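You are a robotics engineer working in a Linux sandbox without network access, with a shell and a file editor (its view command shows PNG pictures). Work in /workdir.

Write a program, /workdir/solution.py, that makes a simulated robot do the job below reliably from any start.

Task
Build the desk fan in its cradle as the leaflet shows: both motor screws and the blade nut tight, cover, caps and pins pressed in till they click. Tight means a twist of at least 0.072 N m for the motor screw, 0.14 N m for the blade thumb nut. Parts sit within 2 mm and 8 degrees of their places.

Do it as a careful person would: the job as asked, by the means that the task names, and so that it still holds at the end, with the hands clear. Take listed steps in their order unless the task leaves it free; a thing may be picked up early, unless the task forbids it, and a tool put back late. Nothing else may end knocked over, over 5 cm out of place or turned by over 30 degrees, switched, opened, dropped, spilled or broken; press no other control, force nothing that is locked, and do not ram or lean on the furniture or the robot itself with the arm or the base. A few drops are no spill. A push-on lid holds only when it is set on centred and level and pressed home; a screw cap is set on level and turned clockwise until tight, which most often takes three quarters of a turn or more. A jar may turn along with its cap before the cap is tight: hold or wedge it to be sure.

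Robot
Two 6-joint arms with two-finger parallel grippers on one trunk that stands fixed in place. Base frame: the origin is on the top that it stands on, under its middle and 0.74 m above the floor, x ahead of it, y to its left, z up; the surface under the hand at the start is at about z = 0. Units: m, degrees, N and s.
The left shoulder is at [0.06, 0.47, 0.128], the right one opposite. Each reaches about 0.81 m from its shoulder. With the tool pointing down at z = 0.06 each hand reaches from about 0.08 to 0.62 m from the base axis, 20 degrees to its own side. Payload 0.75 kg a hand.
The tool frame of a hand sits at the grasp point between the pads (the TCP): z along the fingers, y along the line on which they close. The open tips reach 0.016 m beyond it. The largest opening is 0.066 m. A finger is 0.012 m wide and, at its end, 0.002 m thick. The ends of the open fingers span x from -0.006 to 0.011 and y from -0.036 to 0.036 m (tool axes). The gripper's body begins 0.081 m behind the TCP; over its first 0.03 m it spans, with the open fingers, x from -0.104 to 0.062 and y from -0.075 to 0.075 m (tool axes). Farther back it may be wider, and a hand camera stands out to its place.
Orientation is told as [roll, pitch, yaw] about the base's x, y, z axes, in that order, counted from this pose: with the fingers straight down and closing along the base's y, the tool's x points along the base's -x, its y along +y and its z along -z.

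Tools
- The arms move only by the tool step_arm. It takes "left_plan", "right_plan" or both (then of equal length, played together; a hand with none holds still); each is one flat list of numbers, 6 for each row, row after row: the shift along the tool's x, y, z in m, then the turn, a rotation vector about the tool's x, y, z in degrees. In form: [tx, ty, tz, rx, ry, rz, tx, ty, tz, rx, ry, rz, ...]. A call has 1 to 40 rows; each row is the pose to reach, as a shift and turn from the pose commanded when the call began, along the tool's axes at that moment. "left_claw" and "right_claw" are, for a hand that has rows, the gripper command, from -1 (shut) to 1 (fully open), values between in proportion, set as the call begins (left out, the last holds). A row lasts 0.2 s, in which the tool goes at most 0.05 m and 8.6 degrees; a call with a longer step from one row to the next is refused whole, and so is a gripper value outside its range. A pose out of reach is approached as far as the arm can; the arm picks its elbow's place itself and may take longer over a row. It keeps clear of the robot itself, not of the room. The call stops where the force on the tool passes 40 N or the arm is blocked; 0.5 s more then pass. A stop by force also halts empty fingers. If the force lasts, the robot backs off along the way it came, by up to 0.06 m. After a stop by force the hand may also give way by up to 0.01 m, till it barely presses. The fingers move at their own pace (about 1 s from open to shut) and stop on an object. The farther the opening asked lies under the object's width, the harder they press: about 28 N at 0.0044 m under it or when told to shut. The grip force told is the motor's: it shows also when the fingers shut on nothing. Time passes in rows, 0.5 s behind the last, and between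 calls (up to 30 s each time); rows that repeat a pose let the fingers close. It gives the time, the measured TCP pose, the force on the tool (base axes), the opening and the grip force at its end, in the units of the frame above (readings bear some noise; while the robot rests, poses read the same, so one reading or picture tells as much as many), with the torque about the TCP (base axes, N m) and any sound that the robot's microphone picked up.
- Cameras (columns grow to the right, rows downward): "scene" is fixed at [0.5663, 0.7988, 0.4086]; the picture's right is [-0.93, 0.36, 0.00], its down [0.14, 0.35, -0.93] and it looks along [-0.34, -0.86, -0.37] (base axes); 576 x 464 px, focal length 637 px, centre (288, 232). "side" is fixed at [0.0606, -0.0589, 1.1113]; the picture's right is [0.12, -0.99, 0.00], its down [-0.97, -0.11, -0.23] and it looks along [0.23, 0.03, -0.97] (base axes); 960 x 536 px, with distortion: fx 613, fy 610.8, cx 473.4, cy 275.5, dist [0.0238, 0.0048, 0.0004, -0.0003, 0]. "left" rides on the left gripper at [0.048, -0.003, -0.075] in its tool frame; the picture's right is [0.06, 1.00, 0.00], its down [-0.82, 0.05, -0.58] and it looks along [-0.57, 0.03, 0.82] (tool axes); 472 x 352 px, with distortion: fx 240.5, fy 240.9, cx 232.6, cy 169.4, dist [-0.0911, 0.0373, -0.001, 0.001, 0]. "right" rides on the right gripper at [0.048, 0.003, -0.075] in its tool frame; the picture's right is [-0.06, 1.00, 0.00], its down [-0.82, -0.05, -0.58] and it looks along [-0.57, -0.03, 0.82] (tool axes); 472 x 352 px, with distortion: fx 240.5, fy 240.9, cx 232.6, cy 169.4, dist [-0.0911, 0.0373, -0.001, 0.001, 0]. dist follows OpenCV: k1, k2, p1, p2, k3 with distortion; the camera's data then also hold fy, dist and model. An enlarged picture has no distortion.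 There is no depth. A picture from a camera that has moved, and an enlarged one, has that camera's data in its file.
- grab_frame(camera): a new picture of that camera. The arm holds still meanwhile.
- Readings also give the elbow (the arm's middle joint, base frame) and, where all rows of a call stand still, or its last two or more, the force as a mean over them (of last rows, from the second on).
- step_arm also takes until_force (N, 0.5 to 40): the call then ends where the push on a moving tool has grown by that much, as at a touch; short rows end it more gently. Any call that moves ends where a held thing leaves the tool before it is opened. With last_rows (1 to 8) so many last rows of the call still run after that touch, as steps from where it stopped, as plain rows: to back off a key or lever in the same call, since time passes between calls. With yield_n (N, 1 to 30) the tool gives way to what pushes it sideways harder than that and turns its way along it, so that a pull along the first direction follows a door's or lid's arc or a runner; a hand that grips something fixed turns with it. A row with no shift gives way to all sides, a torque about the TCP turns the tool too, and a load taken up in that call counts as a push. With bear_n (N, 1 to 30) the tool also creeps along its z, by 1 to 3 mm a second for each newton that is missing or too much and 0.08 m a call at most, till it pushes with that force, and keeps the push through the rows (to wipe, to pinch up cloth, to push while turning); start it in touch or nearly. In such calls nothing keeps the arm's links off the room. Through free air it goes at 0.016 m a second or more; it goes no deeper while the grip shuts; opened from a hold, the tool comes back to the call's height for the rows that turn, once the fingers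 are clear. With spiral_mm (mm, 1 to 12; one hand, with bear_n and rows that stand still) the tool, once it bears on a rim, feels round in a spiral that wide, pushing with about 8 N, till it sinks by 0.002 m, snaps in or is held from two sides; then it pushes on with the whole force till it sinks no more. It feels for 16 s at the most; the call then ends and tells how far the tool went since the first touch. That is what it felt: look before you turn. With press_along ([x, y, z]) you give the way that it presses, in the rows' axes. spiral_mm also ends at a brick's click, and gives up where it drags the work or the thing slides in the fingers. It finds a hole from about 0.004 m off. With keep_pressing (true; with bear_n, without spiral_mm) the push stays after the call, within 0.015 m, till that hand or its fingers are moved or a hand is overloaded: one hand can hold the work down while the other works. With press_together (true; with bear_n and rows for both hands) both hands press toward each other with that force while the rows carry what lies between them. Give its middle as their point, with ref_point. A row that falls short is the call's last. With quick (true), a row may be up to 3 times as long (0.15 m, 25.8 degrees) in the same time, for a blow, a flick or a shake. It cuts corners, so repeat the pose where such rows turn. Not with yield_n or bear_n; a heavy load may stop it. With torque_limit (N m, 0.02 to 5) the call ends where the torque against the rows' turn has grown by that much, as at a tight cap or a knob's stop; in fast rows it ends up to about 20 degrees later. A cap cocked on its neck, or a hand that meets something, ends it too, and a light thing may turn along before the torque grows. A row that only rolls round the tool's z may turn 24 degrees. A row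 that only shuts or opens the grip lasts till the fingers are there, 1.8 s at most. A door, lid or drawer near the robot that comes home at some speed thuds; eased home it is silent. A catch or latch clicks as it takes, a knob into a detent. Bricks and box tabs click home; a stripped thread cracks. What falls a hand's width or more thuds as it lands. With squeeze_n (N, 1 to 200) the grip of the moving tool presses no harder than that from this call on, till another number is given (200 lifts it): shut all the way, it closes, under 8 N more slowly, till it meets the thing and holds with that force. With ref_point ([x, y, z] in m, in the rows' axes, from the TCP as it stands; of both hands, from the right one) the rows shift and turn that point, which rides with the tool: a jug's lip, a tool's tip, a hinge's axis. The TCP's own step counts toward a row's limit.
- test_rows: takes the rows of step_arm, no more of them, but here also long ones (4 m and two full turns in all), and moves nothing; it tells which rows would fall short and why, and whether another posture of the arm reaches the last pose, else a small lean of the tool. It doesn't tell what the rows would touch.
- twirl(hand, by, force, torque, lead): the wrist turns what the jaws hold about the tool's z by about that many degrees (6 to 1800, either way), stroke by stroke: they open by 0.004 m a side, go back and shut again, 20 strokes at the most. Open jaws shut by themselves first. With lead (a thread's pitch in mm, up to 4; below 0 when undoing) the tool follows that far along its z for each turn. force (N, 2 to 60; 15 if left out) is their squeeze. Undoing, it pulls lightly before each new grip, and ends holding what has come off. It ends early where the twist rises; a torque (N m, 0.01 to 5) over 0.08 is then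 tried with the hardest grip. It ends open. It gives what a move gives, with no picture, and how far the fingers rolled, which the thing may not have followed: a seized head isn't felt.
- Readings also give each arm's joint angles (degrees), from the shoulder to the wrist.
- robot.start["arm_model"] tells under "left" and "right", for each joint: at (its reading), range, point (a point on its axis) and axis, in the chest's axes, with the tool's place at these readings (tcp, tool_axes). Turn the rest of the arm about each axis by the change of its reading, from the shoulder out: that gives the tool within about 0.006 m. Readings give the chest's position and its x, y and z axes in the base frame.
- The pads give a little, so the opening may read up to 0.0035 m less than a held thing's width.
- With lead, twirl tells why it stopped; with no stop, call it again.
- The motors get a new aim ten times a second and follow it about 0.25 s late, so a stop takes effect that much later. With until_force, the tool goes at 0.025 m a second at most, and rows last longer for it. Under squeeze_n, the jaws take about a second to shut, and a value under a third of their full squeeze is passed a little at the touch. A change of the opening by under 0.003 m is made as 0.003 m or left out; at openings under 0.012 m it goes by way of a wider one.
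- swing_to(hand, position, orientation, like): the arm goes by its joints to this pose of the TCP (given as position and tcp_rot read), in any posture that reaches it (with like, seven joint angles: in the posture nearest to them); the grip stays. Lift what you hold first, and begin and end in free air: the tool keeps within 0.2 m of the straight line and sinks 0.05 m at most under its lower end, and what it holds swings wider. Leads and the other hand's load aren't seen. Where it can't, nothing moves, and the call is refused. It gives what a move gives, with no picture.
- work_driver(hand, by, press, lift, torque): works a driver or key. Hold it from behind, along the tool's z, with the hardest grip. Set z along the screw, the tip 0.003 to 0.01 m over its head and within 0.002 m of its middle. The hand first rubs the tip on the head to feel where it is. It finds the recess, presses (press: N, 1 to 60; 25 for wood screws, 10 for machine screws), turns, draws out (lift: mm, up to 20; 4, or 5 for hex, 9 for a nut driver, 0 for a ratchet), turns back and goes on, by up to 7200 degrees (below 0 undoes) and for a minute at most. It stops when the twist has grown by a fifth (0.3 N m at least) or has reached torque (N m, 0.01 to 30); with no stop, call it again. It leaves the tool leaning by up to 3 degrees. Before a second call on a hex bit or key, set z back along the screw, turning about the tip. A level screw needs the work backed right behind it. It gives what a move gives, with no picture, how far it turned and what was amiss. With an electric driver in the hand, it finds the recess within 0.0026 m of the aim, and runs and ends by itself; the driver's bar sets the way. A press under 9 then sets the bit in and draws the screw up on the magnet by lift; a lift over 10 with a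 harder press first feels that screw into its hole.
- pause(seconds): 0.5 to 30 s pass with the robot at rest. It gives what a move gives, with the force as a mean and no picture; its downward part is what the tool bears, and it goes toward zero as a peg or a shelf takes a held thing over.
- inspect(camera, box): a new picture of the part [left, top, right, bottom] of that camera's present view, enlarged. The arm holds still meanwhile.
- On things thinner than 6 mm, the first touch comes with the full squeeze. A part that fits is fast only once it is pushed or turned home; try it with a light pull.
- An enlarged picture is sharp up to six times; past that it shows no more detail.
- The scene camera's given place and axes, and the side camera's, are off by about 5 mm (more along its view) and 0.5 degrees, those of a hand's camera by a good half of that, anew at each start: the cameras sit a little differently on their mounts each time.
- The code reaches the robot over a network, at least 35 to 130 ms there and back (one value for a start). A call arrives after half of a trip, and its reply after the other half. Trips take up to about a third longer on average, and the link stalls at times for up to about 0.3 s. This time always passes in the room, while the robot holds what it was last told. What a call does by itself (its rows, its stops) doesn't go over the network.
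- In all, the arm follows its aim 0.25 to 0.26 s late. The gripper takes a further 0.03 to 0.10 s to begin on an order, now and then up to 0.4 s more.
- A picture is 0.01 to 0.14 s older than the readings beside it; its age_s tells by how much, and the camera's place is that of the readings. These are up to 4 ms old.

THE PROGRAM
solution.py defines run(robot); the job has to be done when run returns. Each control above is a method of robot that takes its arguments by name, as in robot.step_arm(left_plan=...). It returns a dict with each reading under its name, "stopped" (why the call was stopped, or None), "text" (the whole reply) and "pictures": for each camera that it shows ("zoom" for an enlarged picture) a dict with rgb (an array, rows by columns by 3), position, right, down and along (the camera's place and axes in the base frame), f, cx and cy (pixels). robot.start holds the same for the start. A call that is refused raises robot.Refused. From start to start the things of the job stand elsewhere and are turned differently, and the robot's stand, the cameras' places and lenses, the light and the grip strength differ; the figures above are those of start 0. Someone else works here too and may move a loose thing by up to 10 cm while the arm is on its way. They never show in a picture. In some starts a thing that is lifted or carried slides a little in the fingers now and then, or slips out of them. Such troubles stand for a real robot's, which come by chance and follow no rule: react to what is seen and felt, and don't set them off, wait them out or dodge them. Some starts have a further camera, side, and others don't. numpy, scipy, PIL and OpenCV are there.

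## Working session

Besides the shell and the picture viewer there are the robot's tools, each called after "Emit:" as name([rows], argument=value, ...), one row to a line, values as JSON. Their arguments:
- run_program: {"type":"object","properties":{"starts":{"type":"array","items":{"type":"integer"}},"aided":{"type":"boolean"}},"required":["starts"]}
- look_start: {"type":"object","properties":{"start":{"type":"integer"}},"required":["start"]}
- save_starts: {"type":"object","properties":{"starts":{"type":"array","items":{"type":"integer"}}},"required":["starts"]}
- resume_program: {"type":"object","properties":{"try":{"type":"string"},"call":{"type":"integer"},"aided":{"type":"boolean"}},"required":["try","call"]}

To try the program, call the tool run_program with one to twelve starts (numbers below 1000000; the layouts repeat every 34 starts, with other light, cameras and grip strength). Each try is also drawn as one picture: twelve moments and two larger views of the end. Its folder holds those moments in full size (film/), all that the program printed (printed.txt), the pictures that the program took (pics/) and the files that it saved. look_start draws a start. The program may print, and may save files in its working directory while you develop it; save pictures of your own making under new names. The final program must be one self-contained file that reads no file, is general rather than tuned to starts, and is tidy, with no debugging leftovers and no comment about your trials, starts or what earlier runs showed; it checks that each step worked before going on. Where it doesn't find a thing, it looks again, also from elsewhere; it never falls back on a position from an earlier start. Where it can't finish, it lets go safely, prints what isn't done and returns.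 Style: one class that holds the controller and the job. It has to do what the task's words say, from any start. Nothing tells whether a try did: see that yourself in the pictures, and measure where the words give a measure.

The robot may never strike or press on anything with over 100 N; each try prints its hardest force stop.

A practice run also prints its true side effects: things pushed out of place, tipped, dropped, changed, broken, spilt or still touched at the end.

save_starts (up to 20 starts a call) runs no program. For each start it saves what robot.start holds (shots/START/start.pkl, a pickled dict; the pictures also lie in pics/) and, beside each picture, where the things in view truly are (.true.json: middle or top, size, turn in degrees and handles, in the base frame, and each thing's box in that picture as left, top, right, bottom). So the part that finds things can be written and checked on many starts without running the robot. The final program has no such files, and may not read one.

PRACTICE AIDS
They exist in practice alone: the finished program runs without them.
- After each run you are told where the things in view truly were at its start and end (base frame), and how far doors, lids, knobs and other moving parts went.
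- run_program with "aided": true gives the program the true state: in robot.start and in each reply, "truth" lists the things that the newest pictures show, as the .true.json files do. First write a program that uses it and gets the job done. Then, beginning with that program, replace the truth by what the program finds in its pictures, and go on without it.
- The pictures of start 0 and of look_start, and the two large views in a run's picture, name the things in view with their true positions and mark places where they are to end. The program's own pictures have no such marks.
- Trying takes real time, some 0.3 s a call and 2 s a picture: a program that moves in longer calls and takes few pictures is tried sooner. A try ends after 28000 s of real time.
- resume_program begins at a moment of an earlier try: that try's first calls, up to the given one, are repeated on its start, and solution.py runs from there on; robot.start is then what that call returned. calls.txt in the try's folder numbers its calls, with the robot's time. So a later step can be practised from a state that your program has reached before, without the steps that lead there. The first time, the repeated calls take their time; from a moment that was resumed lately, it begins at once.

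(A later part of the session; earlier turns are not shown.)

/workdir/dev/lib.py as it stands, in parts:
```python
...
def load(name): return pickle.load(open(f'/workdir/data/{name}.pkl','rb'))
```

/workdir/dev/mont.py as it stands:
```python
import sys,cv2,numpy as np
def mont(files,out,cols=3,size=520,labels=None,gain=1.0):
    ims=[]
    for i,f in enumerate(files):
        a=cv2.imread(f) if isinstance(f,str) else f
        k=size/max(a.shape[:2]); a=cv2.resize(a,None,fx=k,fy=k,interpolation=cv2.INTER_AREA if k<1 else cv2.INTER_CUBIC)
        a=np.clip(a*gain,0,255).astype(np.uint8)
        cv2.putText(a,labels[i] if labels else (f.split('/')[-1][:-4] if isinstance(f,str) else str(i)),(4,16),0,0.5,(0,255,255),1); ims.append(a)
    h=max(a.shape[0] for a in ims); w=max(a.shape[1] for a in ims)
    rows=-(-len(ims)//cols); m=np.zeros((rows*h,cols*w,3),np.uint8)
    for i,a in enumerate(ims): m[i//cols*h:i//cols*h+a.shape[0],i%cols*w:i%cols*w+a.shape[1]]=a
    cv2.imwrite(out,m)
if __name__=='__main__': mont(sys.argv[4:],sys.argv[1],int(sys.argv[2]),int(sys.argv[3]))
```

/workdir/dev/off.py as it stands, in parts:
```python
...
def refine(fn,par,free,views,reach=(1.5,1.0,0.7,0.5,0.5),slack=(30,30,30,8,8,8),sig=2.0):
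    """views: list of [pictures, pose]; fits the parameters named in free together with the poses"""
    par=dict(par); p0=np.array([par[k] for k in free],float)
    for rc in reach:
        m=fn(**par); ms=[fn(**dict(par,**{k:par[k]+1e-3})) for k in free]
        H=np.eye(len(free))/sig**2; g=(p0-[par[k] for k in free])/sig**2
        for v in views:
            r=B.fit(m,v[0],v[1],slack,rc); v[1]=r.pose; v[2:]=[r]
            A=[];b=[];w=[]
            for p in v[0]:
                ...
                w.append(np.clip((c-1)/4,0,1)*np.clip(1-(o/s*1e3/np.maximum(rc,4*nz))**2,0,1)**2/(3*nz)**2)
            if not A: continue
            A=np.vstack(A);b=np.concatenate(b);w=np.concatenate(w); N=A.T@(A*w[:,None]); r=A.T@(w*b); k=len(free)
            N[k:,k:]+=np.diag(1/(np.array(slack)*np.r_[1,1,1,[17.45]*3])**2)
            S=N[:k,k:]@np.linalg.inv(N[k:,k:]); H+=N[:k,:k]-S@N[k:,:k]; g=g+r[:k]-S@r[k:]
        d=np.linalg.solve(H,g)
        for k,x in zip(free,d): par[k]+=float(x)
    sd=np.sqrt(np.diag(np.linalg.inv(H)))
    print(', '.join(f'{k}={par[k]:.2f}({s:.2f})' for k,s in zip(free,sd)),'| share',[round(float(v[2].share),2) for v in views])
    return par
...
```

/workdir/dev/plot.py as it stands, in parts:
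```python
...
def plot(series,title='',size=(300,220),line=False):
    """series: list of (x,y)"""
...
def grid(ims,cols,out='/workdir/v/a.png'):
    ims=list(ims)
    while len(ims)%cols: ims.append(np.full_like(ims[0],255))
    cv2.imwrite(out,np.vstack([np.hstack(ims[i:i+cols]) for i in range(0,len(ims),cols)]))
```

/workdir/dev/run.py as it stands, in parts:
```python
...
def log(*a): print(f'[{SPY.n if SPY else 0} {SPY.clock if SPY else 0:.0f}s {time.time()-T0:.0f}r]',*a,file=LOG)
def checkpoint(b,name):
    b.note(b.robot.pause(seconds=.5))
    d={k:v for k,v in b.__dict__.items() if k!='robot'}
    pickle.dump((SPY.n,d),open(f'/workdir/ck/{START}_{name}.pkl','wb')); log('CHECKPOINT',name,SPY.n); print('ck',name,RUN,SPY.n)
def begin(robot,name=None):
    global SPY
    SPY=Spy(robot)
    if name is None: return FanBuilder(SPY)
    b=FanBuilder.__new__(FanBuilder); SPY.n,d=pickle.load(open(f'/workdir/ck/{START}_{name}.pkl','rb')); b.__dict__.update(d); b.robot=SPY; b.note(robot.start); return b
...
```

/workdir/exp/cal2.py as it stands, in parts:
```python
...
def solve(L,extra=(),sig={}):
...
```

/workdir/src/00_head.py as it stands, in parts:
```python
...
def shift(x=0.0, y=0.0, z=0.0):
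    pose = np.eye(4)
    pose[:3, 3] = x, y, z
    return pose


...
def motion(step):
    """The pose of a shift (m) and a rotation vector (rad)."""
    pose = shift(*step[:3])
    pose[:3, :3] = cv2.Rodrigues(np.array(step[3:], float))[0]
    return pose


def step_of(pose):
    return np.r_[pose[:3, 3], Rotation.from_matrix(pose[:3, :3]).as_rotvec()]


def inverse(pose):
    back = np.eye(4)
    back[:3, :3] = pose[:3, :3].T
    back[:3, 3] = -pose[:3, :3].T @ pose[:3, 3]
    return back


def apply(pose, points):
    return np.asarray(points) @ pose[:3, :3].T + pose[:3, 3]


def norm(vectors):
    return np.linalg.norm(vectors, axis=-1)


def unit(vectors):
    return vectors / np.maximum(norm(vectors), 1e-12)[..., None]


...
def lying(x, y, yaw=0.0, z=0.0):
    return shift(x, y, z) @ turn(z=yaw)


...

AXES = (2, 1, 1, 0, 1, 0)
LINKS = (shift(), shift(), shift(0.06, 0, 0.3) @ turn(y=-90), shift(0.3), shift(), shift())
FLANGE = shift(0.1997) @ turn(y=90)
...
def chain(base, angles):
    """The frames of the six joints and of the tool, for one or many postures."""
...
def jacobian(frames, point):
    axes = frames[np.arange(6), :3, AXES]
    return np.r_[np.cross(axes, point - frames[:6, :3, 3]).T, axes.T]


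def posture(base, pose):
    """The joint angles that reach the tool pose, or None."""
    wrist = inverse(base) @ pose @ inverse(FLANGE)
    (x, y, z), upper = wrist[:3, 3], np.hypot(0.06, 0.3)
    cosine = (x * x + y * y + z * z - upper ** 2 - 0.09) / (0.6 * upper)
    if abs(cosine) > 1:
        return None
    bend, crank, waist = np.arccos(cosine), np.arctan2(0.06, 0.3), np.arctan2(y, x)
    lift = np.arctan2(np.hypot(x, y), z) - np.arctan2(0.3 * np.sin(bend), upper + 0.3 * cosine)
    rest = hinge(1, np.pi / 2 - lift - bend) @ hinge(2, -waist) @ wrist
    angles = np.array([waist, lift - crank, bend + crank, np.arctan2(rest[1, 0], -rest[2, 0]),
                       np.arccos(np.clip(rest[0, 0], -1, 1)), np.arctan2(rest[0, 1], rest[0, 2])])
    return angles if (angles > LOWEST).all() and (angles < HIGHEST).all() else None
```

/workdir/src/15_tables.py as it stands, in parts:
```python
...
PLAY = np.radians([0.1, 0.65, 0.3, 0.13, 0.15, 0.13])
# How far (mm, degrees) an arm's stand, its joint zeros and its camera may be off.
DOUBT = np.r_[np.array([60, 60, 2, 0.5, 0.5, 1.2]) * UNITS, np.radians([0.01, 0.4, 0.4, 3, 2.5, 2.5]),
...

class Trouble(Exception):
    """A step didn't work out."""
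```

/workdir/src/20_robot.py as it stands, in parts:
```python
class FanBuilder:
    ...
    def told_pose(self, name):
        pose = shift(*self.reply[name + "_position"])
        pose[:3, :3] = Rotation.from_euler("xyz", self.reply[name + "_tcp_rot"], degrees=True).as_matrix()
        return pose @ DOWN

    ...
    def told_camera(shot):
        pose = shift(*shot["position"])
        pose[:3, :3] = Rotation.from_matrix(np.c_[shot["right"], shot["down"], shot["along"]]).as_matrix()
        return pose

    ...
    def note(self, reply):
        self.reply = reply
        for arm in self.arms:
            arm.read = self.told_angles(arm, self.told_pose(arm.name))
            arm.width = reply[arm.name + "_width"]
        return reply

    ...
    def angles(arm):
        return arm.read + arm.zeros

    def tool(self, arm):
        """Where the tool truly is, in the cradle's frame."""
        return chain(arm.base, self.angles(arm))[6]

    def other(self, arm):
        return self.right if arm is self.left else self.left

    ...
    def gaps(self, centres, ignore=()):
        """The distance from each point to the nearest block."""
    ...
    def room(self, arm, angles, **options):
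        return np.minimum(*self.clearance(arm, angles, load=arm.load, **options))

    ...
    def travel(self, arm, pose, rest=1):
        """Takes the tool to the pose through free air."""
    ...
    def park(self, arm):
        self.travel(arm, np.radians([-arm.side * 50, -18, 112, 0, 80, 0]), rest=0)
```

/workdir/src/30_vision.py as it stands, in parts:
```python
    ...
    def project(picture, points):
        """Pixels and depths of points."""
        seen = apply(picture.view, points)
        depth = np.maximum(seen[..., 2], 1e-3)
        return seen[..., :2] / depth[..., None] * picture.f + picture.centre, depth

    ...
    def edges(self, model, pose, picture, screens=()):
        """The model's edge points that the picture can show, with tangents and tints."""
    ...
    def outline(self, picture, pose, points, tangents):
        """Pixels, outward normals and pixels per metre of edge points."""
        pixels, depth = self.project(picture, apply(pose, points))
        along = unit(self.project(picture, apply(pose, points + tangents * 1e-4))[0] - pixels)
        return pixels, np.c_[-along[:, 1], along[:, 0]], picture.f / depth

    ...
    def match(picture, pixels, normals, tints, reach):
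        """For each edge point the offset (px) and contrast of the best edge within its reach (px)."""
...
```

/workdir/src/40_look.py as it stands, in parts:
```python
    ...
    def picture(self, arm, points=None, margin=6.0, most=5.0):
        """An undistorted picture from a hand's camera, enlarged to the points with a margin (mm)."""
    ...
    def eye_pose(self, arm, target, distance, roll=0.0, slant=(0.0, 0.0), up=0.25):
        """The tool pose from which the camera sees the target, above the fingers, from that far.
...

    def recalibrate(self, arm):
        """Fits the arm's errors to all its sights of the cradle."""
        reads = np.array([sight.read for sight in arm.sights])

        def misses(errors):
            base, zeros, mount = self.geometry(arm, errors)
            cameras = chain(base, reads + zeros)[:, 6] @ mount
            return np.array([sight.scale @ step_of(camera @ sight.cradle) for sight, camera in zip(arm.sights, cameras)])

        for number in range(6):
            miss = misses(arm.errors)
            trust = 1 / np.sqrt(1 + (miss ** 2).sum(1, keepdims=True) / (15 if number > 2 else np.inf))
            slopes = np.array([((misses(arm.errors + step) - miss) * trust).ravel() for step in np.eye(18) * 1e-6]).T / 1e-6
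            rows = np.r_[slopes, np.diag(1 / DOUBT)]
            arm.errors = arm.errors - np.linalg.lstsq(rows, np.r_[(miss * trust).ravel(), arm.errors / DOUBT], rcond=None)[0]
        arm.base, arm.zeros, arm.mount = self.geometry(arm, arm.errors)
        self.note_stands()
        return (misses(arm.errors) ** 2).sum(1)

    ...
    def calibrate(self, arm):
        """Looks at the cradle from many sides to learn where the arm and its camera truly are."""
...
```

```bash
cd /workdir; cut -c1-170 runs/012_start0/log.txt; tail -22 runs/012_start17/log.txt | cut -c1-170
```

```text
[3 7s 3r] left [0] [ -62.    0.   94.    0.   53. -164.] [-33.89  19.45   0.17]
[6 18s 6r] left [1 1] [-71.  15.  73.  22.  72. 107.] [-30.67  19.27   0.09]
[9 27s 8r] left [2 1 1] [ -51.   14.   74.  -21.   71. -103.] [-25.37  23.11   0.88]
[12 38s 12r] left [3 2 1 1] [-79.  43.  35.  29.  93. 159.] [-26.51  21.1   -0.37]
[15 46s 14r] left [4 3 0 1 1] [-60.  38.  39.  -1. 101.  -8.] [-26.06  20.76  -0.39]
[17 50s 15r] left [4 3 1 1 1 1] [-58.  13.  90.   2.  54.  71.] [-24.28  21.61  -0.14]
[19 55s 16r] left [4 2 0 2 3 0 2] [-63.  12.  91.  -3.  54. -63.] [-23.82  21.92  -0.32]
[21 60s 18r] left [4 2 1 3 2 0 1 0] [ -39.    2.  116.  -65.   36. -112.] [-23.7   22.1    0.25]
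[24 72s 21r] left [ 4  3  1  2  5  1  2  1 28] [-79.  56.  20.  37. 106.  86.] [-24.69  22.27   0.69]
[27 80s 23r] left [ 4  2  1  2  3  1  2  2 38  4] [-43.  39.  46. -33.  92. -80.] [-24.38  21.89   0.3 ]
[29 84s 24r] left [ 4  2  0  3  3  1  1  2 42  4  3] [-64.  18.  86.   4.  57. -31.] [-24.11  21.94   0.25]
[32 92s 27r] left [ 3  2  0  4  3  1  2  2 43  4  3  1] [-81.  17.  97.  51.  50. 115.] [-24.03  22.01   0.44]
[35 104s 30r] left [ 4  2  1  5  3  1  1  3 56  2  3  1  4] [ -43.   49.   31.  -33.   95. -136.] [-24.19  21.58   0.15]
[38 115s 33r] right [0] [ 63.   3.  80.   0.  70. 167.] [-35.86  26.92   0.31]
[40 119s 34r] right [0 0] [45.  1. 92. 22. 68. 98.] [-35.84  23.18   0.67]
[43 128s 37r] right [1 0 1] [  69.    1.   92.  -22.   68. -104.] [-33.39  19.75   0.78]
[46 139s 40r] right [2 1 1 2] [ 44.  23.  65.  18.  82. 165.] [-33.18  21.3    1.32]
[49 147s 42r] right [2 1 2 2 1] [ 57.  29.  52.   0. 102.  -3.] [-33.57  21.51   1.67]
[51 151s 43r] right [1 1 3 3 1 1] [ 59.   0. 106.   2.  51.  64.] [-33.9   21.81   1.46]
[53 156s 44r] right [2 1 4 3 1 1 2] [ 54.   0. 106.  -2.  50. -71.] [-34.13  22.15   1.7 ]
[55 161s 46r] right [2 1 5 4 2 1 2 2] [  84.   -9.  130.  -67.   40. -112.] [-33.74  21.81   1.95]
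[58 172s 49r] right [2 1 5 5 1 1 1 2 3] [41. 38. 51. 28. 98. 72.] [-33.98  21.55   2.31]
[61 180s 51r] right [2 1 6 5 1 1 1 3 4 1] [ 73.  39.  51. -27.  98. -80.] [-34.07  21.95   2.07]
[63 186s 52r] right [ 2  1  6  6  1  2  1  4  1  2 50] [ 47.  52.  24.  19. 115.  63.] [-34.21  21.62   2.3 ]
[65 191s 54r] right [ 2  1  6  5  1  2  2  4  1  2 49  2] [ 52.   7. 103.   5.  52. -39.] [-34.52  21.77   2.3 ]
[68 198s 56r] right [ 2  2  5  5  1  3  2  4  1  3 50  2 13] [ 27.  10. 109.  59.  58.  87.] [-34.18  21.47   2.31]
[69 204s 57r] [-24.19  21.58   0.15   0.13   0.15  -1.37  -0.    -0.27   0.2    4.36  -0.18  -1.98  -0.86   1.17  -3.18  -0.32  -0.14  -0.11]
[69 204s 57r] [-34.18  21.47   2.31  -0.04  -0.19  -0.18  -0.     0.16  -0.1    0.93  -2.8    2.06  -0.72  -1.36  -3.26   0.04  -0.12  -0.05]
[70 205s 57r] CHECKPOINT cal 70
[82 219s 60r] left [-0.39 -0.3  -5.53] 10 0.39 [-0.37 -0.24  1.19]
[82 219s 60r] Traceback (most recent call last):
  File "/workdir/dev/run.py", line 37, in run
    try: fn(robot)
         ~~^^^^^^^
  File "solution.py", line 16, in run
    b.travel(a,raised(X,.02)); n=b.robot.n; b.glide(a,X,rest=1); e0=(b.tool(a)-X)[:3,3]*1000; e=b.settle(a,X); n=b.robot.n-n
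    ~~~~~~~~^^^^^^^^^^^^^^^^^
  File "fan", line 451, in travel
    raise Trouble(f"out of the {arm.name} arm's reach")
run.Trouble: out of the left arm's reach

[62 173s 51r] [ 28.97 -23.32  -0.03  -0.16  -0.17   0.73   0.    -0.07   0.29  -2.58   0.33   1.05   0.41  -2.96   5.34   0.08   0.01   0.02]
[62 173s 51r] [ 21.01 -28.23   1.36   0.13   0.18  -1.55  -0.    -0.12  -0.18   4.14  -0.7   -2.67  -2.71  -2.08  -5.58  -0.11   0.08   0.04]
[63 174s 51r] CHECKPOINT cal 63
[68 181s 53r] left [ 0.5   0.77 -2.83] 3 0.4 [ 0.1  -0.39  1.74]
[80 195s 55r] left [ 0.28 -0.58  0.57] 10 0.27 [-0.34  0.26  2.12]
[84 201s 57r] left [ 0.67 -0.49  3.69] 2 0.39 [ 0.69 -0.86  1.58]
[87 205s 58r] left [-0.03 -0.29  0.09] 1 0.29 [0.49 0.02 0.39]
[98 217s 61r] left [-0.34  0.64 -0.25] 9 0.44 [ 0.39 -0.44  0.25]
[102 223s 62r] left [ 0.68 -0.22  1.19] 2 0.21 [-1.23  0.15 -0.31]
[102 223s 62r] [[ 0.07  1.64 -0.21  0.6   0.55  0.23]
 [-0.14  0.19 -0.61  0.44  0.29 -0.11]]
[103 225s 63r] Traceback (most recent call last):
  File "/workdir/dev/run.py", line 37, in run
    try: fn(robot)
         ~~^^^^^^^
  File "solution.py", line 16, in run
    b.travel(a,raised(X,.02)); n=b.robot.n; b.glide(a,X,rest=1); e0=(b.tool(a)-X)[:3,3]*1000; e=b.settle(a,X); n=b.robot.n-n
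    ~~~~~~~~^^^^^^^^^^^^^^^^^
  File "fan", line 451, in travel
    raise Trouble(f"out of the {arm.name} arm's reach")
run.Trouble: out of the right arm's reach
```

```bash
cd /workdir; cat > dev/ol.py <<'E'
"""offline helpers for the world-frame code"""
import sys; sys.path.insert(0,'/workdir/dev')
import run
from run import *
from mont import mont
from scipy.spatial import cKDTree
import inspect as _i
B=FanBuilder.__new__(FanBuilder)
def ck(name):
    b=FanBuilder.__new__(FanBuilder); b.__dict__.update(pickle.load(open(f'/workdir/ck/{name}.pkl','rb'))[1]); return b
def defaults(fn): return {k:v.default for k,v in _i.signature(fn).parameters.items()}
def overlay(p,items,scale=1,gain=1.0,crop=None,screens=(),rad=14):
    im=cv2.resize(np.clip(p.image*gain,0,255).astype(np.uint8)[:,:,::-1],None,fx=scale,fy=scale,interpolation=cv2.INTER_CUBIC).copy(); al=[]
    for m,X in items:
        P,D,W=B.edges(m,X,p,screens)
        if not len(P): continue
        u,n,s=B.outline(p,X,P,D); o,c=B.match(p,u,n,W,np.maximum(0.7e-3*s,1.5)); al.append(u)
        for a,oo,cc,ss in zip(u,o,c,s):
            ok=cc>2.5 and abs(oo)<3*np.hypot(.25,.08e-3*ss)
            cv2.circle(im,tuple(np.round(((a+.5)*scale-.5)*16).astype(int)),rad,(255,0,255) if ok else (0,0,255) if cc>2.5 else (0,255,255),-1,cv2.LINE_AA,4)
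    if crop is not None and al:
        u=np.vstack(al)*scale; lo=np.maximum(u.min(0)-crop,0).astype(int); hi=(u.max(0)+crop).astype(int); im=im[lo[1]:hi[1],lo[0]:hi[0]]
    return im.copy()
def rgb(p,gain=1): return np.clip(p.image*gain,0,255).astype(np.uint8)[:,:,::-1].copy()
def refine(fn,par,free,views,reach=(1.5,1.0,0.7,0.5,0.5),slack=(30,30,30,8,8,8),sig=2.0):
    """views: list of [pictures, pose]; fits the parameters named in free together with the poses"""
    par=dict(par); p0=np.array([par[k] for k in free],float)
    for rc in reach:
        m=fn(**par); ms=[fn(**dict(par,**{k:par[k]+1e-3})) for k in free]
        H=np.eye(len(free))/sig**2; g=(p0-[par[k] for k in free])/sig**2
        for v in views:
            r=B.fit(m,v[0],v[1],slack,rc); v[1]=r.pose; v[2:]=[r]
            A=[];b=[];w=[]
            for p in v[0]:
                P,D,W=B.edges(m,v[1],p)
                if not len(P): continue
                u,n,s=B.outline(p,v[1],P,D); o,c=B.match(p,u,n,W,np.maximum(rc*1e-3*s,1.5))
                cols=[]
                for m2 in ms:
                    P2,_,_=B.edges(m2,v[1],p); d,i=cKDTree(P2).query(P)
                    u2=B.project(p,apply(v[1],P2[i]))[0]; cols.append(np.where(d<2e-5,((u2-u)*n).sum(1)/s*1e6,0))
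                for k in range(6):
                    e=np.zeros(6); e[k]=1e-6; u2=B.project(p,apply(v[1]@motion(e),P))[0]; cols.append(((u2-u)*n).sum(1)/s*1e6)
                A.append(np.array(cols).T); b.append(o/s*1e3); nz=np.hypot(.25/s*1e3,.08)
                w.append(np.clip((c-1)/4,0,1)*np.clip(1-(o/s*1e3/np.maximum(rc,4*nz))**2,0,1)**2/(3*nz)**2)
            if not A: continue
            A=np.vstack(A);b=np.concatenate(b);w=np.concatenate(w); N=A.T@(A*w[:,None]); r=A.T@(w*b); k=len(free)
            N[k:,k:]+=np.diag(1/(np.array(slack)*np.r_[1,1,1,[17.45]*3])**2)
            S=N[:k,k:]@np.linalg.inv(N[k:,k:]); H+=N[:k,:k]-S@N[k:,:k]; g=g+r[:k]-S@r[k:]
        d=np.linalg.solve(H,g)
        for k,x in zip(free,d): par[k]+=float(x)
    sd=np.sqrt(np.diag(np.linalg.inv(H)))
    print(', '.join(f'{k}={par[k]:.2f}({s:.2f})' for k,s in zip(free,sd)),'| share',[round(float(v[2].share),2) for v in views])
    return par
E
cat > exp/c4.py <<'E'
import sys; sys.path.insert(0,'/workdir/dev')
from ol import *
for n in('0_cal','17_cal'):
  b=ck(n)
  for a in b.arms:
    for s in a.sights:
        F=chain(a.base,s.read+a.zeros); cam=F[6]@a.mount; m=s.scale@step_of(cam@s.cradle)
        T=inverse(s.cradle)@inverse(a.mount); d=np.r_[T[:3,3]-F[6,:3,3],step_of(T@inverse(F[6]))[3:]]
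        if m@m>9: print(n,a.name,round(m@m),np.degrees(s.read).round(),d/UNITS,'joint',np.degrees(np.linalg.solve(jacobian(F,F[6,:3,3]),d)))
E
python exp/c4.py
```

```text
0_cal left 56 [-79.  56.  20.  32. 106.  89.] [-0.71  1.24 -0.23  0.02  0.03  0.21] joint [-0.03 -1.02  2.04 -0.19 -0.65 -0.82]
0_cal right 50 [ 47.  52.  24.  19. 117.  61.] [-0.97 -1.68 -0.44  0.   -0.12 -0.01] joint [-0.02 -1.86  3.67 -0.38 -1.78 -0.72]
0_cal right 13 [ 27.  10. 110.  58.  61.  85.] [ 0.99 -0.82 -1.04  0.18  0.27  0.07] joint [-0.29  0.32 -0.1   0.24  0.36 -0.33]
```

```bash
cd /workdir; cat > exp/c5.py <<'E'
import sys; sys.path.insert(0,'/workdir/dev')
from ol import *
for S in(0,3,4,17):
  L=pickle.load(open(f'/workdir/data/calfit{S}.pkl','rb')); R=[]
  for o in L:
    h=o['h']; side=1 if h=='left' else -1; q=np.radians(np.delete(o['r'][h+'_joint angles'],2))*[-side,1,1,-side,1,-side]
    T=chain(shift(.06,side*.47,.128),q)[6]; d=(np.array(o['r'][h+'_position'])-T[:3,3])*1000; u=unit(T[:2,3]-[.06,side*.47])
    m=(o['tool'][:3,3]-o['r'][h+'_position'])*1000
    R.append((np.degrees(q[2]),d[:2]@u,np.cross(np.r_[u,0],d)[2],d[2],m[:2]@u,m[2]))
  R=np.array(R); print(S,R.mean(0),R.std(0)); print(R[np.argsort(R[:,0])[:3]])
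E
python exp/c5.py
```

```text
0 [77.35 -0.34 -0.    0.17  0.57 -0.04] [19.16  0.18  0.26  0.36  0.7   0.27]
[[39.6  -0.18  0.04 -0.24  0.06 -0.09]
 [40.8  -0.41  0.05  0.29  1.94 -0.13]
 [42.   -0.18  0.38 -0.23  0.11  0.17]]
3 [93.74 -0.46  0.08  0.04 -0.39  0.04] [23.29  0.17  0.27  0.33  0.49  0.31]
[[16.7  -0.36 -0.41  0.84  0.7  -0.38]
 [32.   -0.37 -0.38  0.1   0.36 -0.09]
 [53.4  -0.75  0.16  0.15 -0.26  0.31]]
4 [82.84 -0.36  0.02  0.09 -0.35 -0.02] [20.93  0.21  0.28  0.37  0.67  0.43]
[[44.4  -0.3   0.55 -0.34 -0.54  0.46]
 [44.7  -0.23  0.1   0.12 -1.   -0.02]
 [48.4  -0.32  0.55  0.33 -1.47 -0.98]]
17 [85.05 -0.37 -0.02  0.13  0.17 -0.03] [20.45  0.19  0.28  0.27  0.43  0.35]
[[41.3  -0.25 -0.39  0.06  0.87  0.76]
 [49.7  -0.32 -0.07  0.32 -0.46 -1.14]
 [51.5  -0.51  0.52  0.5   0.19  0.05]]
```

```bash
cd /workdir; sed -i 's/shift(0.06, 0, 0.3) @ turn(y=-90)/shift(CRANK, 0, 0.3) @ turn(y=-90)/; s/np.hypot(0.06, 0.3)/np.hypot(CRANK, 0.3)/; s/np.arctan2(0.06, 0.3)/np.arctan2(CRANK, 0.3)/; s/^AXES = (2, 1, 1, 0, 1, 0)/AXES, CRANK = (2, 1, 1, 0, 1, 0), 0.05955/' src/00_head.py
cat > dev/truths.py <<'E'
import json,glob,numpy as np
def truth(S):
    out={}
    for f in glob.glob(f'/workdir/shots/{S%34}/pics/*.true.json'):
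        for t in json.load(open(f))['things']: out[(t['name'],tuple(t['centre']))]=t
    T=list(out.values()); scr=[t for t in T if t['name']=='motor screw']
    off=np.array([scr[0]['centre'][0]-.133,max(t['centre'][1] for t in scr)-.1,0])
    if len(scr)==1 and off[1]<-.06: off[1]+=.04
    for t in T: t['w']=np.array(t['centre'])-off
    return T,off
E
python - <<'E'
import sys; sys.path.insert(0,'/workdir/dev')
from truths import *; from plot import *
import collections
P=collections.defaultdict(list)
for S in range(24):
    try: T,off=truth(S)
    except Exception as e: print(S,e); continue
    print(S,off[:2].round(3),len(T),end=' | ')
    for t in T: P[t['name']].append(t['w'])
print()
for k,v in P.items(): v=np.array(v); print(k,len(v),v.min(0).round(3),v.max(0).round(3))
g=lambda *n:(-np.vstack([P[k] for k in n])[:,1],np.vstack([P[k] for k in n])[:,0])
grid([plot([g('push pin'),g('desk fan housing'),g('eared motor','battery pack','blade thumb nut'),g('front guard','fan rotor','battery cover'),g('speed board','speed wheel cap','hub cap')],'',(1000,600))],1)
E
```

```text
0 [ 0.317 -0.045] 16 | 1 list index out of range
2 [ 0.317 -0.045] 16 | 3 [ 0.267 -0.045] 16 | 4 [0.317 0.005] 16 | 5 [ 0.317 -0.045] 16 | 6 [ 0.317 -0.045] 16 | 7 [ 0.317 -0.045] 16 | 8 [ 0.317 -0.045] 16 | 9 [ 0.317 -0.045] 16 | 10 [ 0.317 -0.045] 16 | 11 [0.267 0.005] 16 | 12 [ 0.317 -0.045] 16 | 13 [ 0.317 -0.045] 16 | 14 [ 0.317 -0.045] 16 | 15 [ 0.317 -0.045] 16 | 16 [0.317 0.005] 16 | 17 [0.267 0.005] 16 | 18 [ 0.317 -0.045] 16 | 19 [ 0.317 -0.045] 16 | 20 [ 0.317 -0.045] 16 | 21 [ 0.317 -0.045] 16 | 22 [ 0.317 -0.045] 16 | 23 [ 0.317 -0.045] 16 | 
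desk fan housing 23 [-0.206  0.196  0.024] [-0.022  0.28   0.024]
eared motor 23 [-0.114  0.     0.023] [0.241 0.341 0.023]
fan rotor 23 [ 0.137 -0.448  0.005] [ 0.316 -0.283  0.005]
battery pack 23 [-0.171  0.074  0.009] [0.303 0.425 0.009]
speed board 23 [-0.251 -0.509  0.014] [ 0.308 -0.051  0.014]
front guard 23 [-0.183 -0.306  0.014] [ 0.018 -0.152  0.014]
motor screw 38 [0.133 0.06  0.03 ] [0.133 0.1   0.03 ]
push pin 92 [-0.138 -0.406  0.005] [0.263 0.352 0.016]
blade thumb nut 23 [-0.194  0.052  0.007] [0.281 0.369 0.007]
battery cover 23 [-0.113 -0.498  0.01 ] [ 0.183 -0.341  0.01 ]
speed wheel cap 22 [-0.256 -0.534  0.007] [ 0.127 -0.14   0.007]
hub cap 23 [-0.239 -0.528  0.005] [ 0.247 -0.13   0.005]
electric cross screwdriver 9 [-0.005  0.424  0.159] [-0.003  0.428  0.159]
```

View /workdir/v/a.png

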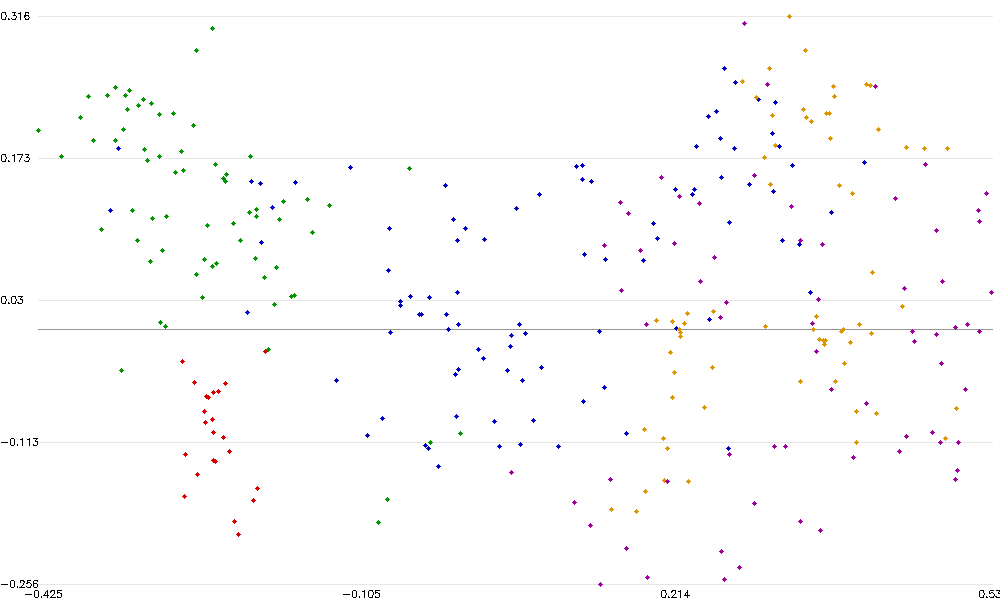

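```bash
cd /workdir; cat > src/42_survey.py <<'E'

    # ---------------------------------------------------------------- survey

    def viewpoint(self, arm, target, distance, floor=0.1, slant=(0, 0), scatter=14):
        """A free posture, near the present one, in which the camera sees the target; with its cost."""
        best = (np.inf, None)
        for attempt in range(260):
            if attempt > 90 and best[1] is not None:
                break
            away = self.random.normal(0, scatter * (0.4 + attempt / 130), 2)
            far = distance * self.random.uniform(0.92, 1.08 + attempt / 1000)
            pose = self.eye_pose(arm, target, far, self.random.uniform(-180, 180), away + slant)
            goal = posture(arm.base, pose)
            if goal is None or pose[2, 3] < floor or goal[2] < 30 * DEG:
                continue
            cost = norm(away) / 10 + np.abs(goal - self.angles(arm)).max() * 0.5
            if cost < best[0] and self.room(arm, goal).min() > 0.022:
                sight = np.linspace(target, (pose @ arm.mount)[:3, 3], 12)[3:]
                if self.gaps(sight).min() > 0.015:
                    best = (cost, goal)
        return best

    def sweep(self, spots):
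        """Overlapping pictures of the bench round the spots."""
        pictures = []
        for arm in self.arms:
            for x, y in spots:
                if (y > 0) == (arm is self.left):
                    cost, goal = self.viewpoint(arm, (x, y, 0), 0.29, 0.12)
                    if goal is not None:
                        self.work_with(arm)
                        self.travel(arm, goal)
                        pictures.append(self.snap(arm, arm.size * (0.19, 0.02), arm.size * (0.81, 0.64)))
        return pictures

    def work_with(self, arm):
        """Gets the other arm out of the way."""
        mate = self.other(arm)
        if np.abs(self.angles(mate) - PARKED * (mate.side, 1, 1, 1, 1, 1)).max() > 4 * DEG:
            self.park(mate)

E
python - <<'E'
s=open('/workdir/src/20_robot.py').read()
s=s.replace("np.radians([-arm.side * 50, -18, 112, 0, 80, 0])","PARKED * (arm.side, 1, 1, 1, 1, 1)")
open('/workdir/src/20_robot.py','w').write(s)
s=open('/workdir/src/15_tables.py').read()
s=s.replace("# How far (mm, degrees) an arm's","PARKED = np.radians([-50, -18, 112, 0, 80, 0])\n# How far (mm, degrees) an arm's")
s=s.replace('''

class Trouble''','''SPOTS = [(x, y) for i, y in enumerate((0.4, 0.23, 0.07, -0.1, -0.26, -0.4, -0.53))
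         for x in (-0.23, -0.07, 0.11, 0.28)[::(-1) ** i]
         if not (x > 0.2 and abs(y) < 0.15 or x < 0 and y > 0.3 or x < -0.2 and y < -0.3)] + [(-0.18, -0.52)]


class Trouble''')
open('/workdir/src/15_tables.py','w').write(s)
E
cat > solution.py <<'E'
import sys; sys.path.insert(0,'/workdir/dev')
from run import *
from truths import truth
def pack(p): p=SimpleNamespace(**p.__dict__); p.image=p.image.astype(np.float16); return p
@guarded
def run(robot):
    b=begin(robot); M=[]
    old=FanBuilder.snap
    def snap(s,arm,lo,hi):
        p=old(s,arm,lo,hi); M.append((arm.name,step_of(inverse(s.tool(arm))@p.tool)/UNITS)); return p
    FanBuilder.snap=snap
    b.park(b.right); b.calibrate(b.left); b.park(b.left); b.calibrate(b.right)
    checkpoint(b,'cal')
    for k in range(4): b.note(b.robot.pause(seconds=1)); b.picture(b.left); b.picture(b.right); log(M[-2:])
    for h in('left','right'): A=np.array([m for n,m in M if n==h]); log(h,A.mean(0),A.std(0))
    P=b.sweep(SPOTS); log(len(P),len(SPOTS)); pickle.dump([pack(p) for p in P],open(f'/workdir/data/sv{START}.pkl','wb'))
    T,off=truth(START); out=[]
    T.append(dict(name='driver',w=np.array([-.005,.424,.16]),size=[.06,.06,.16],yaw=0,tilt=0))
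    for t in sorted(T,key=lambda t:-t['w'][1]):
        arm=b.left if t['w'][1]>0 else b.right; b.work_with(arm); s=np.array(t['size']); R=max(s)*.55
        for sl in((10,0),(35,25),(25,-35)):
            d=.12+R*1.3 if t['name']!='driver' else .25
            if t['name']=='driver': sl=(sl[0]*.4+50,sl[1]*.6)
            c,g=b.viewpoint(arm,t['w'],d,.06,sl,6)
            if g is None: continue
            try: b.travel(arm,g,rest=3)
            except Trouble as e: log(e); continue
            pts=apply(lying(*t['w'][:2],t['yaw'],t['w'][2]),np.array(list(itertools.product((-.5,.5),repeat=3)))*(s if t['tilt']<20 else .025))
            out.append((t,pack(b.picture(arm,pts,4))))
    pickle.dump(out,open(f'/workdir/data/close{START}.pkl','wb')); log('done',len(out))
E
```

```text
(no output)
```

Emit:
run_program(starts=[0,5])

```text
start 0: the program ran to its end; ended at 521 s after 236 calls; force stops 0; side effects: none; picture: runs/013_start0/film.png
truly, at the start (base frame, m): desk fan housing middle [0.263, 0.192, 0.024], turned 101.0 degrees; eared motor middle [0.438, 0.16, 0.023], turned -11.0 degrees; fan rotor middle [0.535, -0.416, 0.005], turned 44.0 degrees; battery pack middle [0.534, 0.258, 0.009], turned 134.0 degrees; speed board middle [0.357, -0.207, 0.014], turned 14.0 degrees; front guard middle [0.134, -0.222, 0.014], turned 123.0 degrees; motor screw middle [0.45, 0.055, 0.03], turned 0.0 degrees; motor screw middle [0.45, 0.015, 0.03], turned 0.0 degrees; push pin middle [0.408, -0.069, 0.005], turned 146.0 degrees; push pin middle [0.311, -0.096, 0.013], turned -54.0 degrees; push pin middle [0.332, -0.003, 0.013], turned 149.0 degrees; push pin middle [0.439, -0.101, 0.011], turned -13.0 degrees; blade thumb nut middle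 [0.415, 0.104, 0.007], turned -22.0 degrees; battery cover middle [0.307, -0.406, 0.01], turned 6.0 degrees; speed wheel cap middle [0.199, -0.36, 0.007], turned 158.0 degrees; hub cap middle [0.194, -0.486, 0.005], turned 43.0 degrees
truly, at the end (base frame, m): desk fan housing middle [0.263, 0.192, 0.024], turned 101.0 degrees; eared motor middle [0.438, 0.16, 0.023], turned -11.0 degrees; fan rotor middle [0.535, -0.416, 0.005], turned 44.0 degrees; battery pack middle [0.473, 0.267, 0.009], turned 134.0 degrees; speed board middle [0.357, -0.207, 0.014], turned 14.0 degrees; front guard middle [0.134, -0.222, 0.014], turned 123.0 degrees; motor screw middle [0.45, 0.055, 0.03], turned 0.0 degrees; motor screw middle [0.45, 0.015, 0.03], turned 0.0 degrees; push pin middle [0.408, -0.069, 0.005], turned 146.0 degrees; push pin middle [0.311, -0.096, 0.013], turned -54.0 degrees; push pin middle [0.332, -0.003, 0.013], turned 149.0 degrees; push pin middle [0.439, -0.101, 0.011], turned -13.0 degrees; blade thumb nut middle [0.415, 0.104, 0.007], turned -22.0 degrees; battery cover middle [0.307, -0.406, 0.01], turned 6.0 degrees; speed wheel cap middle [0.199, -0.36, 0.007], turned 158.0 degrees; hub cap middle [0.194, -0.486, 0.005], turned 43.0 degrees
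ck cal 013_start0 69

start 5: the program ran to its end; ended at 492 s after 230 calls; force stops 0; side effects: none; picture: runs/013_start5/film.png
truly, at the start (base frame, m): desk fan housing middle [0.185, 0.204, 0.024], turned 61.0 degrees; eared motor middle [0.203, -0.015, 0.023], turned 95.0 degrees; fan rotor middle [0.533, -0.358, 0.005], turned 110.0 degrees; battery pack middle [0.549, 0.274, 0.009], turned 50.0 degrees; speed board middle [0.397, -0.226, 0.014], turned -54.0 degrees; front guard middle [0.136, -0.197, 0.014], turned -141.0 degrees; motor screw middle [0.45, 0.055, 0.03], turned 0.0 degrees; motor screw middle [0.45, 0.015, 0.03], turned 0.0 degrees; push pin middle [0.272, -0.04, 0.013], turned -72.0 degrees; push pin middle [0.318, -0.262, 0.005], turned -94.0 degrees; push pin middle [0.453, -0.278, 0.005], turned 177.0 degrees; push pin middle [0.327, -0.295, 0.005], turned -84.0 degrees; blade thumb nut middle [0.446, 0.133, 0.007], turned 83.0 degrees; battery cover middle [0.208, -0.532, 0.01], turned -120.0 degrees; speed wheel cap middle [0.359, -0.491, 0.007], turned -148.0 degrees; hub cap middle [0.348, -0.405, 0.005], turned -113.0 degrees
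truly, at the end (base frame, m): desk fan housing middle [0.185, 0.204, 0.024], turned 61.0 degrees; eared motor middle [0.203, -0.015, 0.023], turned 95.0 degrees; fan rotor middle [0.466, -0.37, 0.005], turned 112.0 degrees; battery pack middle [0.549, 0.274, 0.009], turned 50.0 degrees; speed board middle [0.397, -0.226, 0.014], turned -54.0 degrees; front guard middle [0.136, -0.197, 0.014], turned -141.0 degrees; motor screw middle [0.45, 0.055, 0.03], turned 0.0 degrees; motor screw middle [0.45, 0.015, 0.03], turned 0.0 degrees; push pin middle [0.272, -0.04, 0.013], turned -72.0 degrees; push pin middle [0.318, -0.262, 0.005], turned -94.0 degrees; push pin middle [0.453, -0.278, 0.005], turned 177.0 degrees; push pin middle [0.327, -0.295, 0.005], turned -84.0 degrees; blade thumb nut middle [0.446, 0.133, 0.007], turned 83.0 degrees; battery cover middle [0.208, -0.532, 0.01], turned -120.0 degrees; speed wheel cap middle [0.359, -0.491, 0.007], turned -148.0 degrees; hub cap middle [0.348, -0.405, 0.005], turned -113.0 degrees
ck cal 013_start5 65
```

```bash
cd /workdir; cut -c1-200 runs/013_start0/log.txt runs/013_start5/log.txt
```

```text
[69 204s 58r] CHECKPOINT cal 69
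[72 206s 59r] [('left', array([ 0.35,  0.17, -0.21,  0.03,  0.09,  0.04])), ('right', array([ 0.63, -0.31,  0.76,  0.11,  0.12,  0.02]))]
[75 207s 60r] [('left', array([ 0.34,  0.18, -0.22,  0.03,  0.08, -0.05])), ('right', array([ 0.56, -0.2 ,  0.79,  0.11,  0.11,  0.  ]))]
[78 209s 61r] [('left', array([ 0.34,  0.18, -0.22,  0.03,  0.07, -0.05])), ('right', array([ 0.61, -0.24,  0.86,  0.06,  0.11,  0.03]))]
[81 211s 62r] [('left', array([ 0.34,  0.18, -0.22,  0.03,  0.07, -0.04])), ('right', array([ 0.54, -0.13,  0.89,  0.06,  0.09,  0.01]))]
[81 211s 62r] left [ 0.35 -0.2   0.    0.09  0.05  0.  ] [0.34 0.35 0.2  0.07 0.04 0.04]
[81 211s 62r] right [ 0.3  -0.59  0.49  0.09  0.06  0.04] [0.52 0.61 0.25 0.08 0.08 0.04]
[131 298s 88r] 23 23
[236 521s 148r] done 50
[65 190s 54r] CHECKPOINT cal 65
[68 191s 56r] [('left', array([-0.03, -0.03, -0.16,  0.  , -0.08,  0.01])), ('right', array([-0.38,  0.83, -0.22,  0.02,  0.03, -0.02]))]
[71 193s 56r] [('left', array([-0.01, -0.03, -0.15,  0.  ,  0.01,  0.01])), ('right', array([-0.3 ,  0.8 , -0.26,  0.03,  0.03, -0.01]))]
[74 195s 57r] [('left', array([-0.01, -0.03, -0.15,  0.  ,  0.01,  0.01])), ('right', array([-0.3 ,  0.89, -0.27,  0.  ,  0.03, -0.07]))]
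[77 196s 58r] [('left', array([-0.01, -0.03, -0.15,  0.  ,  0.01,  0.01])), ('right', array([-0.33,  0.88, -0.29,  0.01,  0.01, -0.06]))]
[77 196s 58r] left [-0.17 -0.08 -0.11  0.02  0.    0.  ] [0.27 0.18 0.14 0.03 0.03 0.02]
[77 196s 58r] right [-0.69  0.64 -0.21 -0.02 -0.   -0.03] [0.53 0.48 0.33 0.04 0.04 0.03]
[126 275s 83r] 23 23
[230 492s 142r] done 50
```

```bash
cd /workdir; python - <<'E'
s=open('/workdir/src/40_look.py').read()
s=s.replace('''    def recalibrate(self, arm):''','''    def match_readings(self):
        """Learns how the told places of the cameras go with the told tool poses."""
        steps = {arm.name: [] for arm in self.arms}
        for _ in range(4):
            self.note(self.robot.pause(seconds=1.5))
            for arm in self.arms:
                shot = self.robot.inspect(camera=arm.name, box=[0, 0, *arm.size.tolist()])["pictures"]["zoom"]
                steps[arm.name].append(step_of(inverse(self.told_pose(arm.name) @ arm.told_mount) @ self.told_camera(shot)))
        for arm in self.arms:
            arm.told_mount = arm.told_mount @ motion(np.mean(steps[arm.name][1:], 0))

    def recalibrate(self, arm):''')
open('/workdir/src/40_look.py','w').write(s)
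E
cat >> dev/ol.py <<'E'
def unpack(p): p.image=p.image.astype(np.float32); return p
def closeups(name,starts=(0,5)):
    return [(t,unpack(p)) for S in starts for t,p in pickle.load(open(f'/workdir/data/close{S}.pkl','rb')) if name in t['name']]
def survey(S): return [unpack(p) for p in pickle.load(open(f'/workdir/data/sv{S}.pkl','rb'))]
E
python - <<'E'
import sys; sys.path.insert(0,'/workdir/dev')
from ol import *
mont([rgb(p,1.3) for n in('motor','board','nut','wheel','hub') for t,p in closeups(n,(0,)) if 'screw' not in t['name']]+[rgb(p,1.3) for n in('driver',) for t,p in closeups(n,(0,))],'/workdir/v/a.png',3,472)
E
```

```text
(no output)
```

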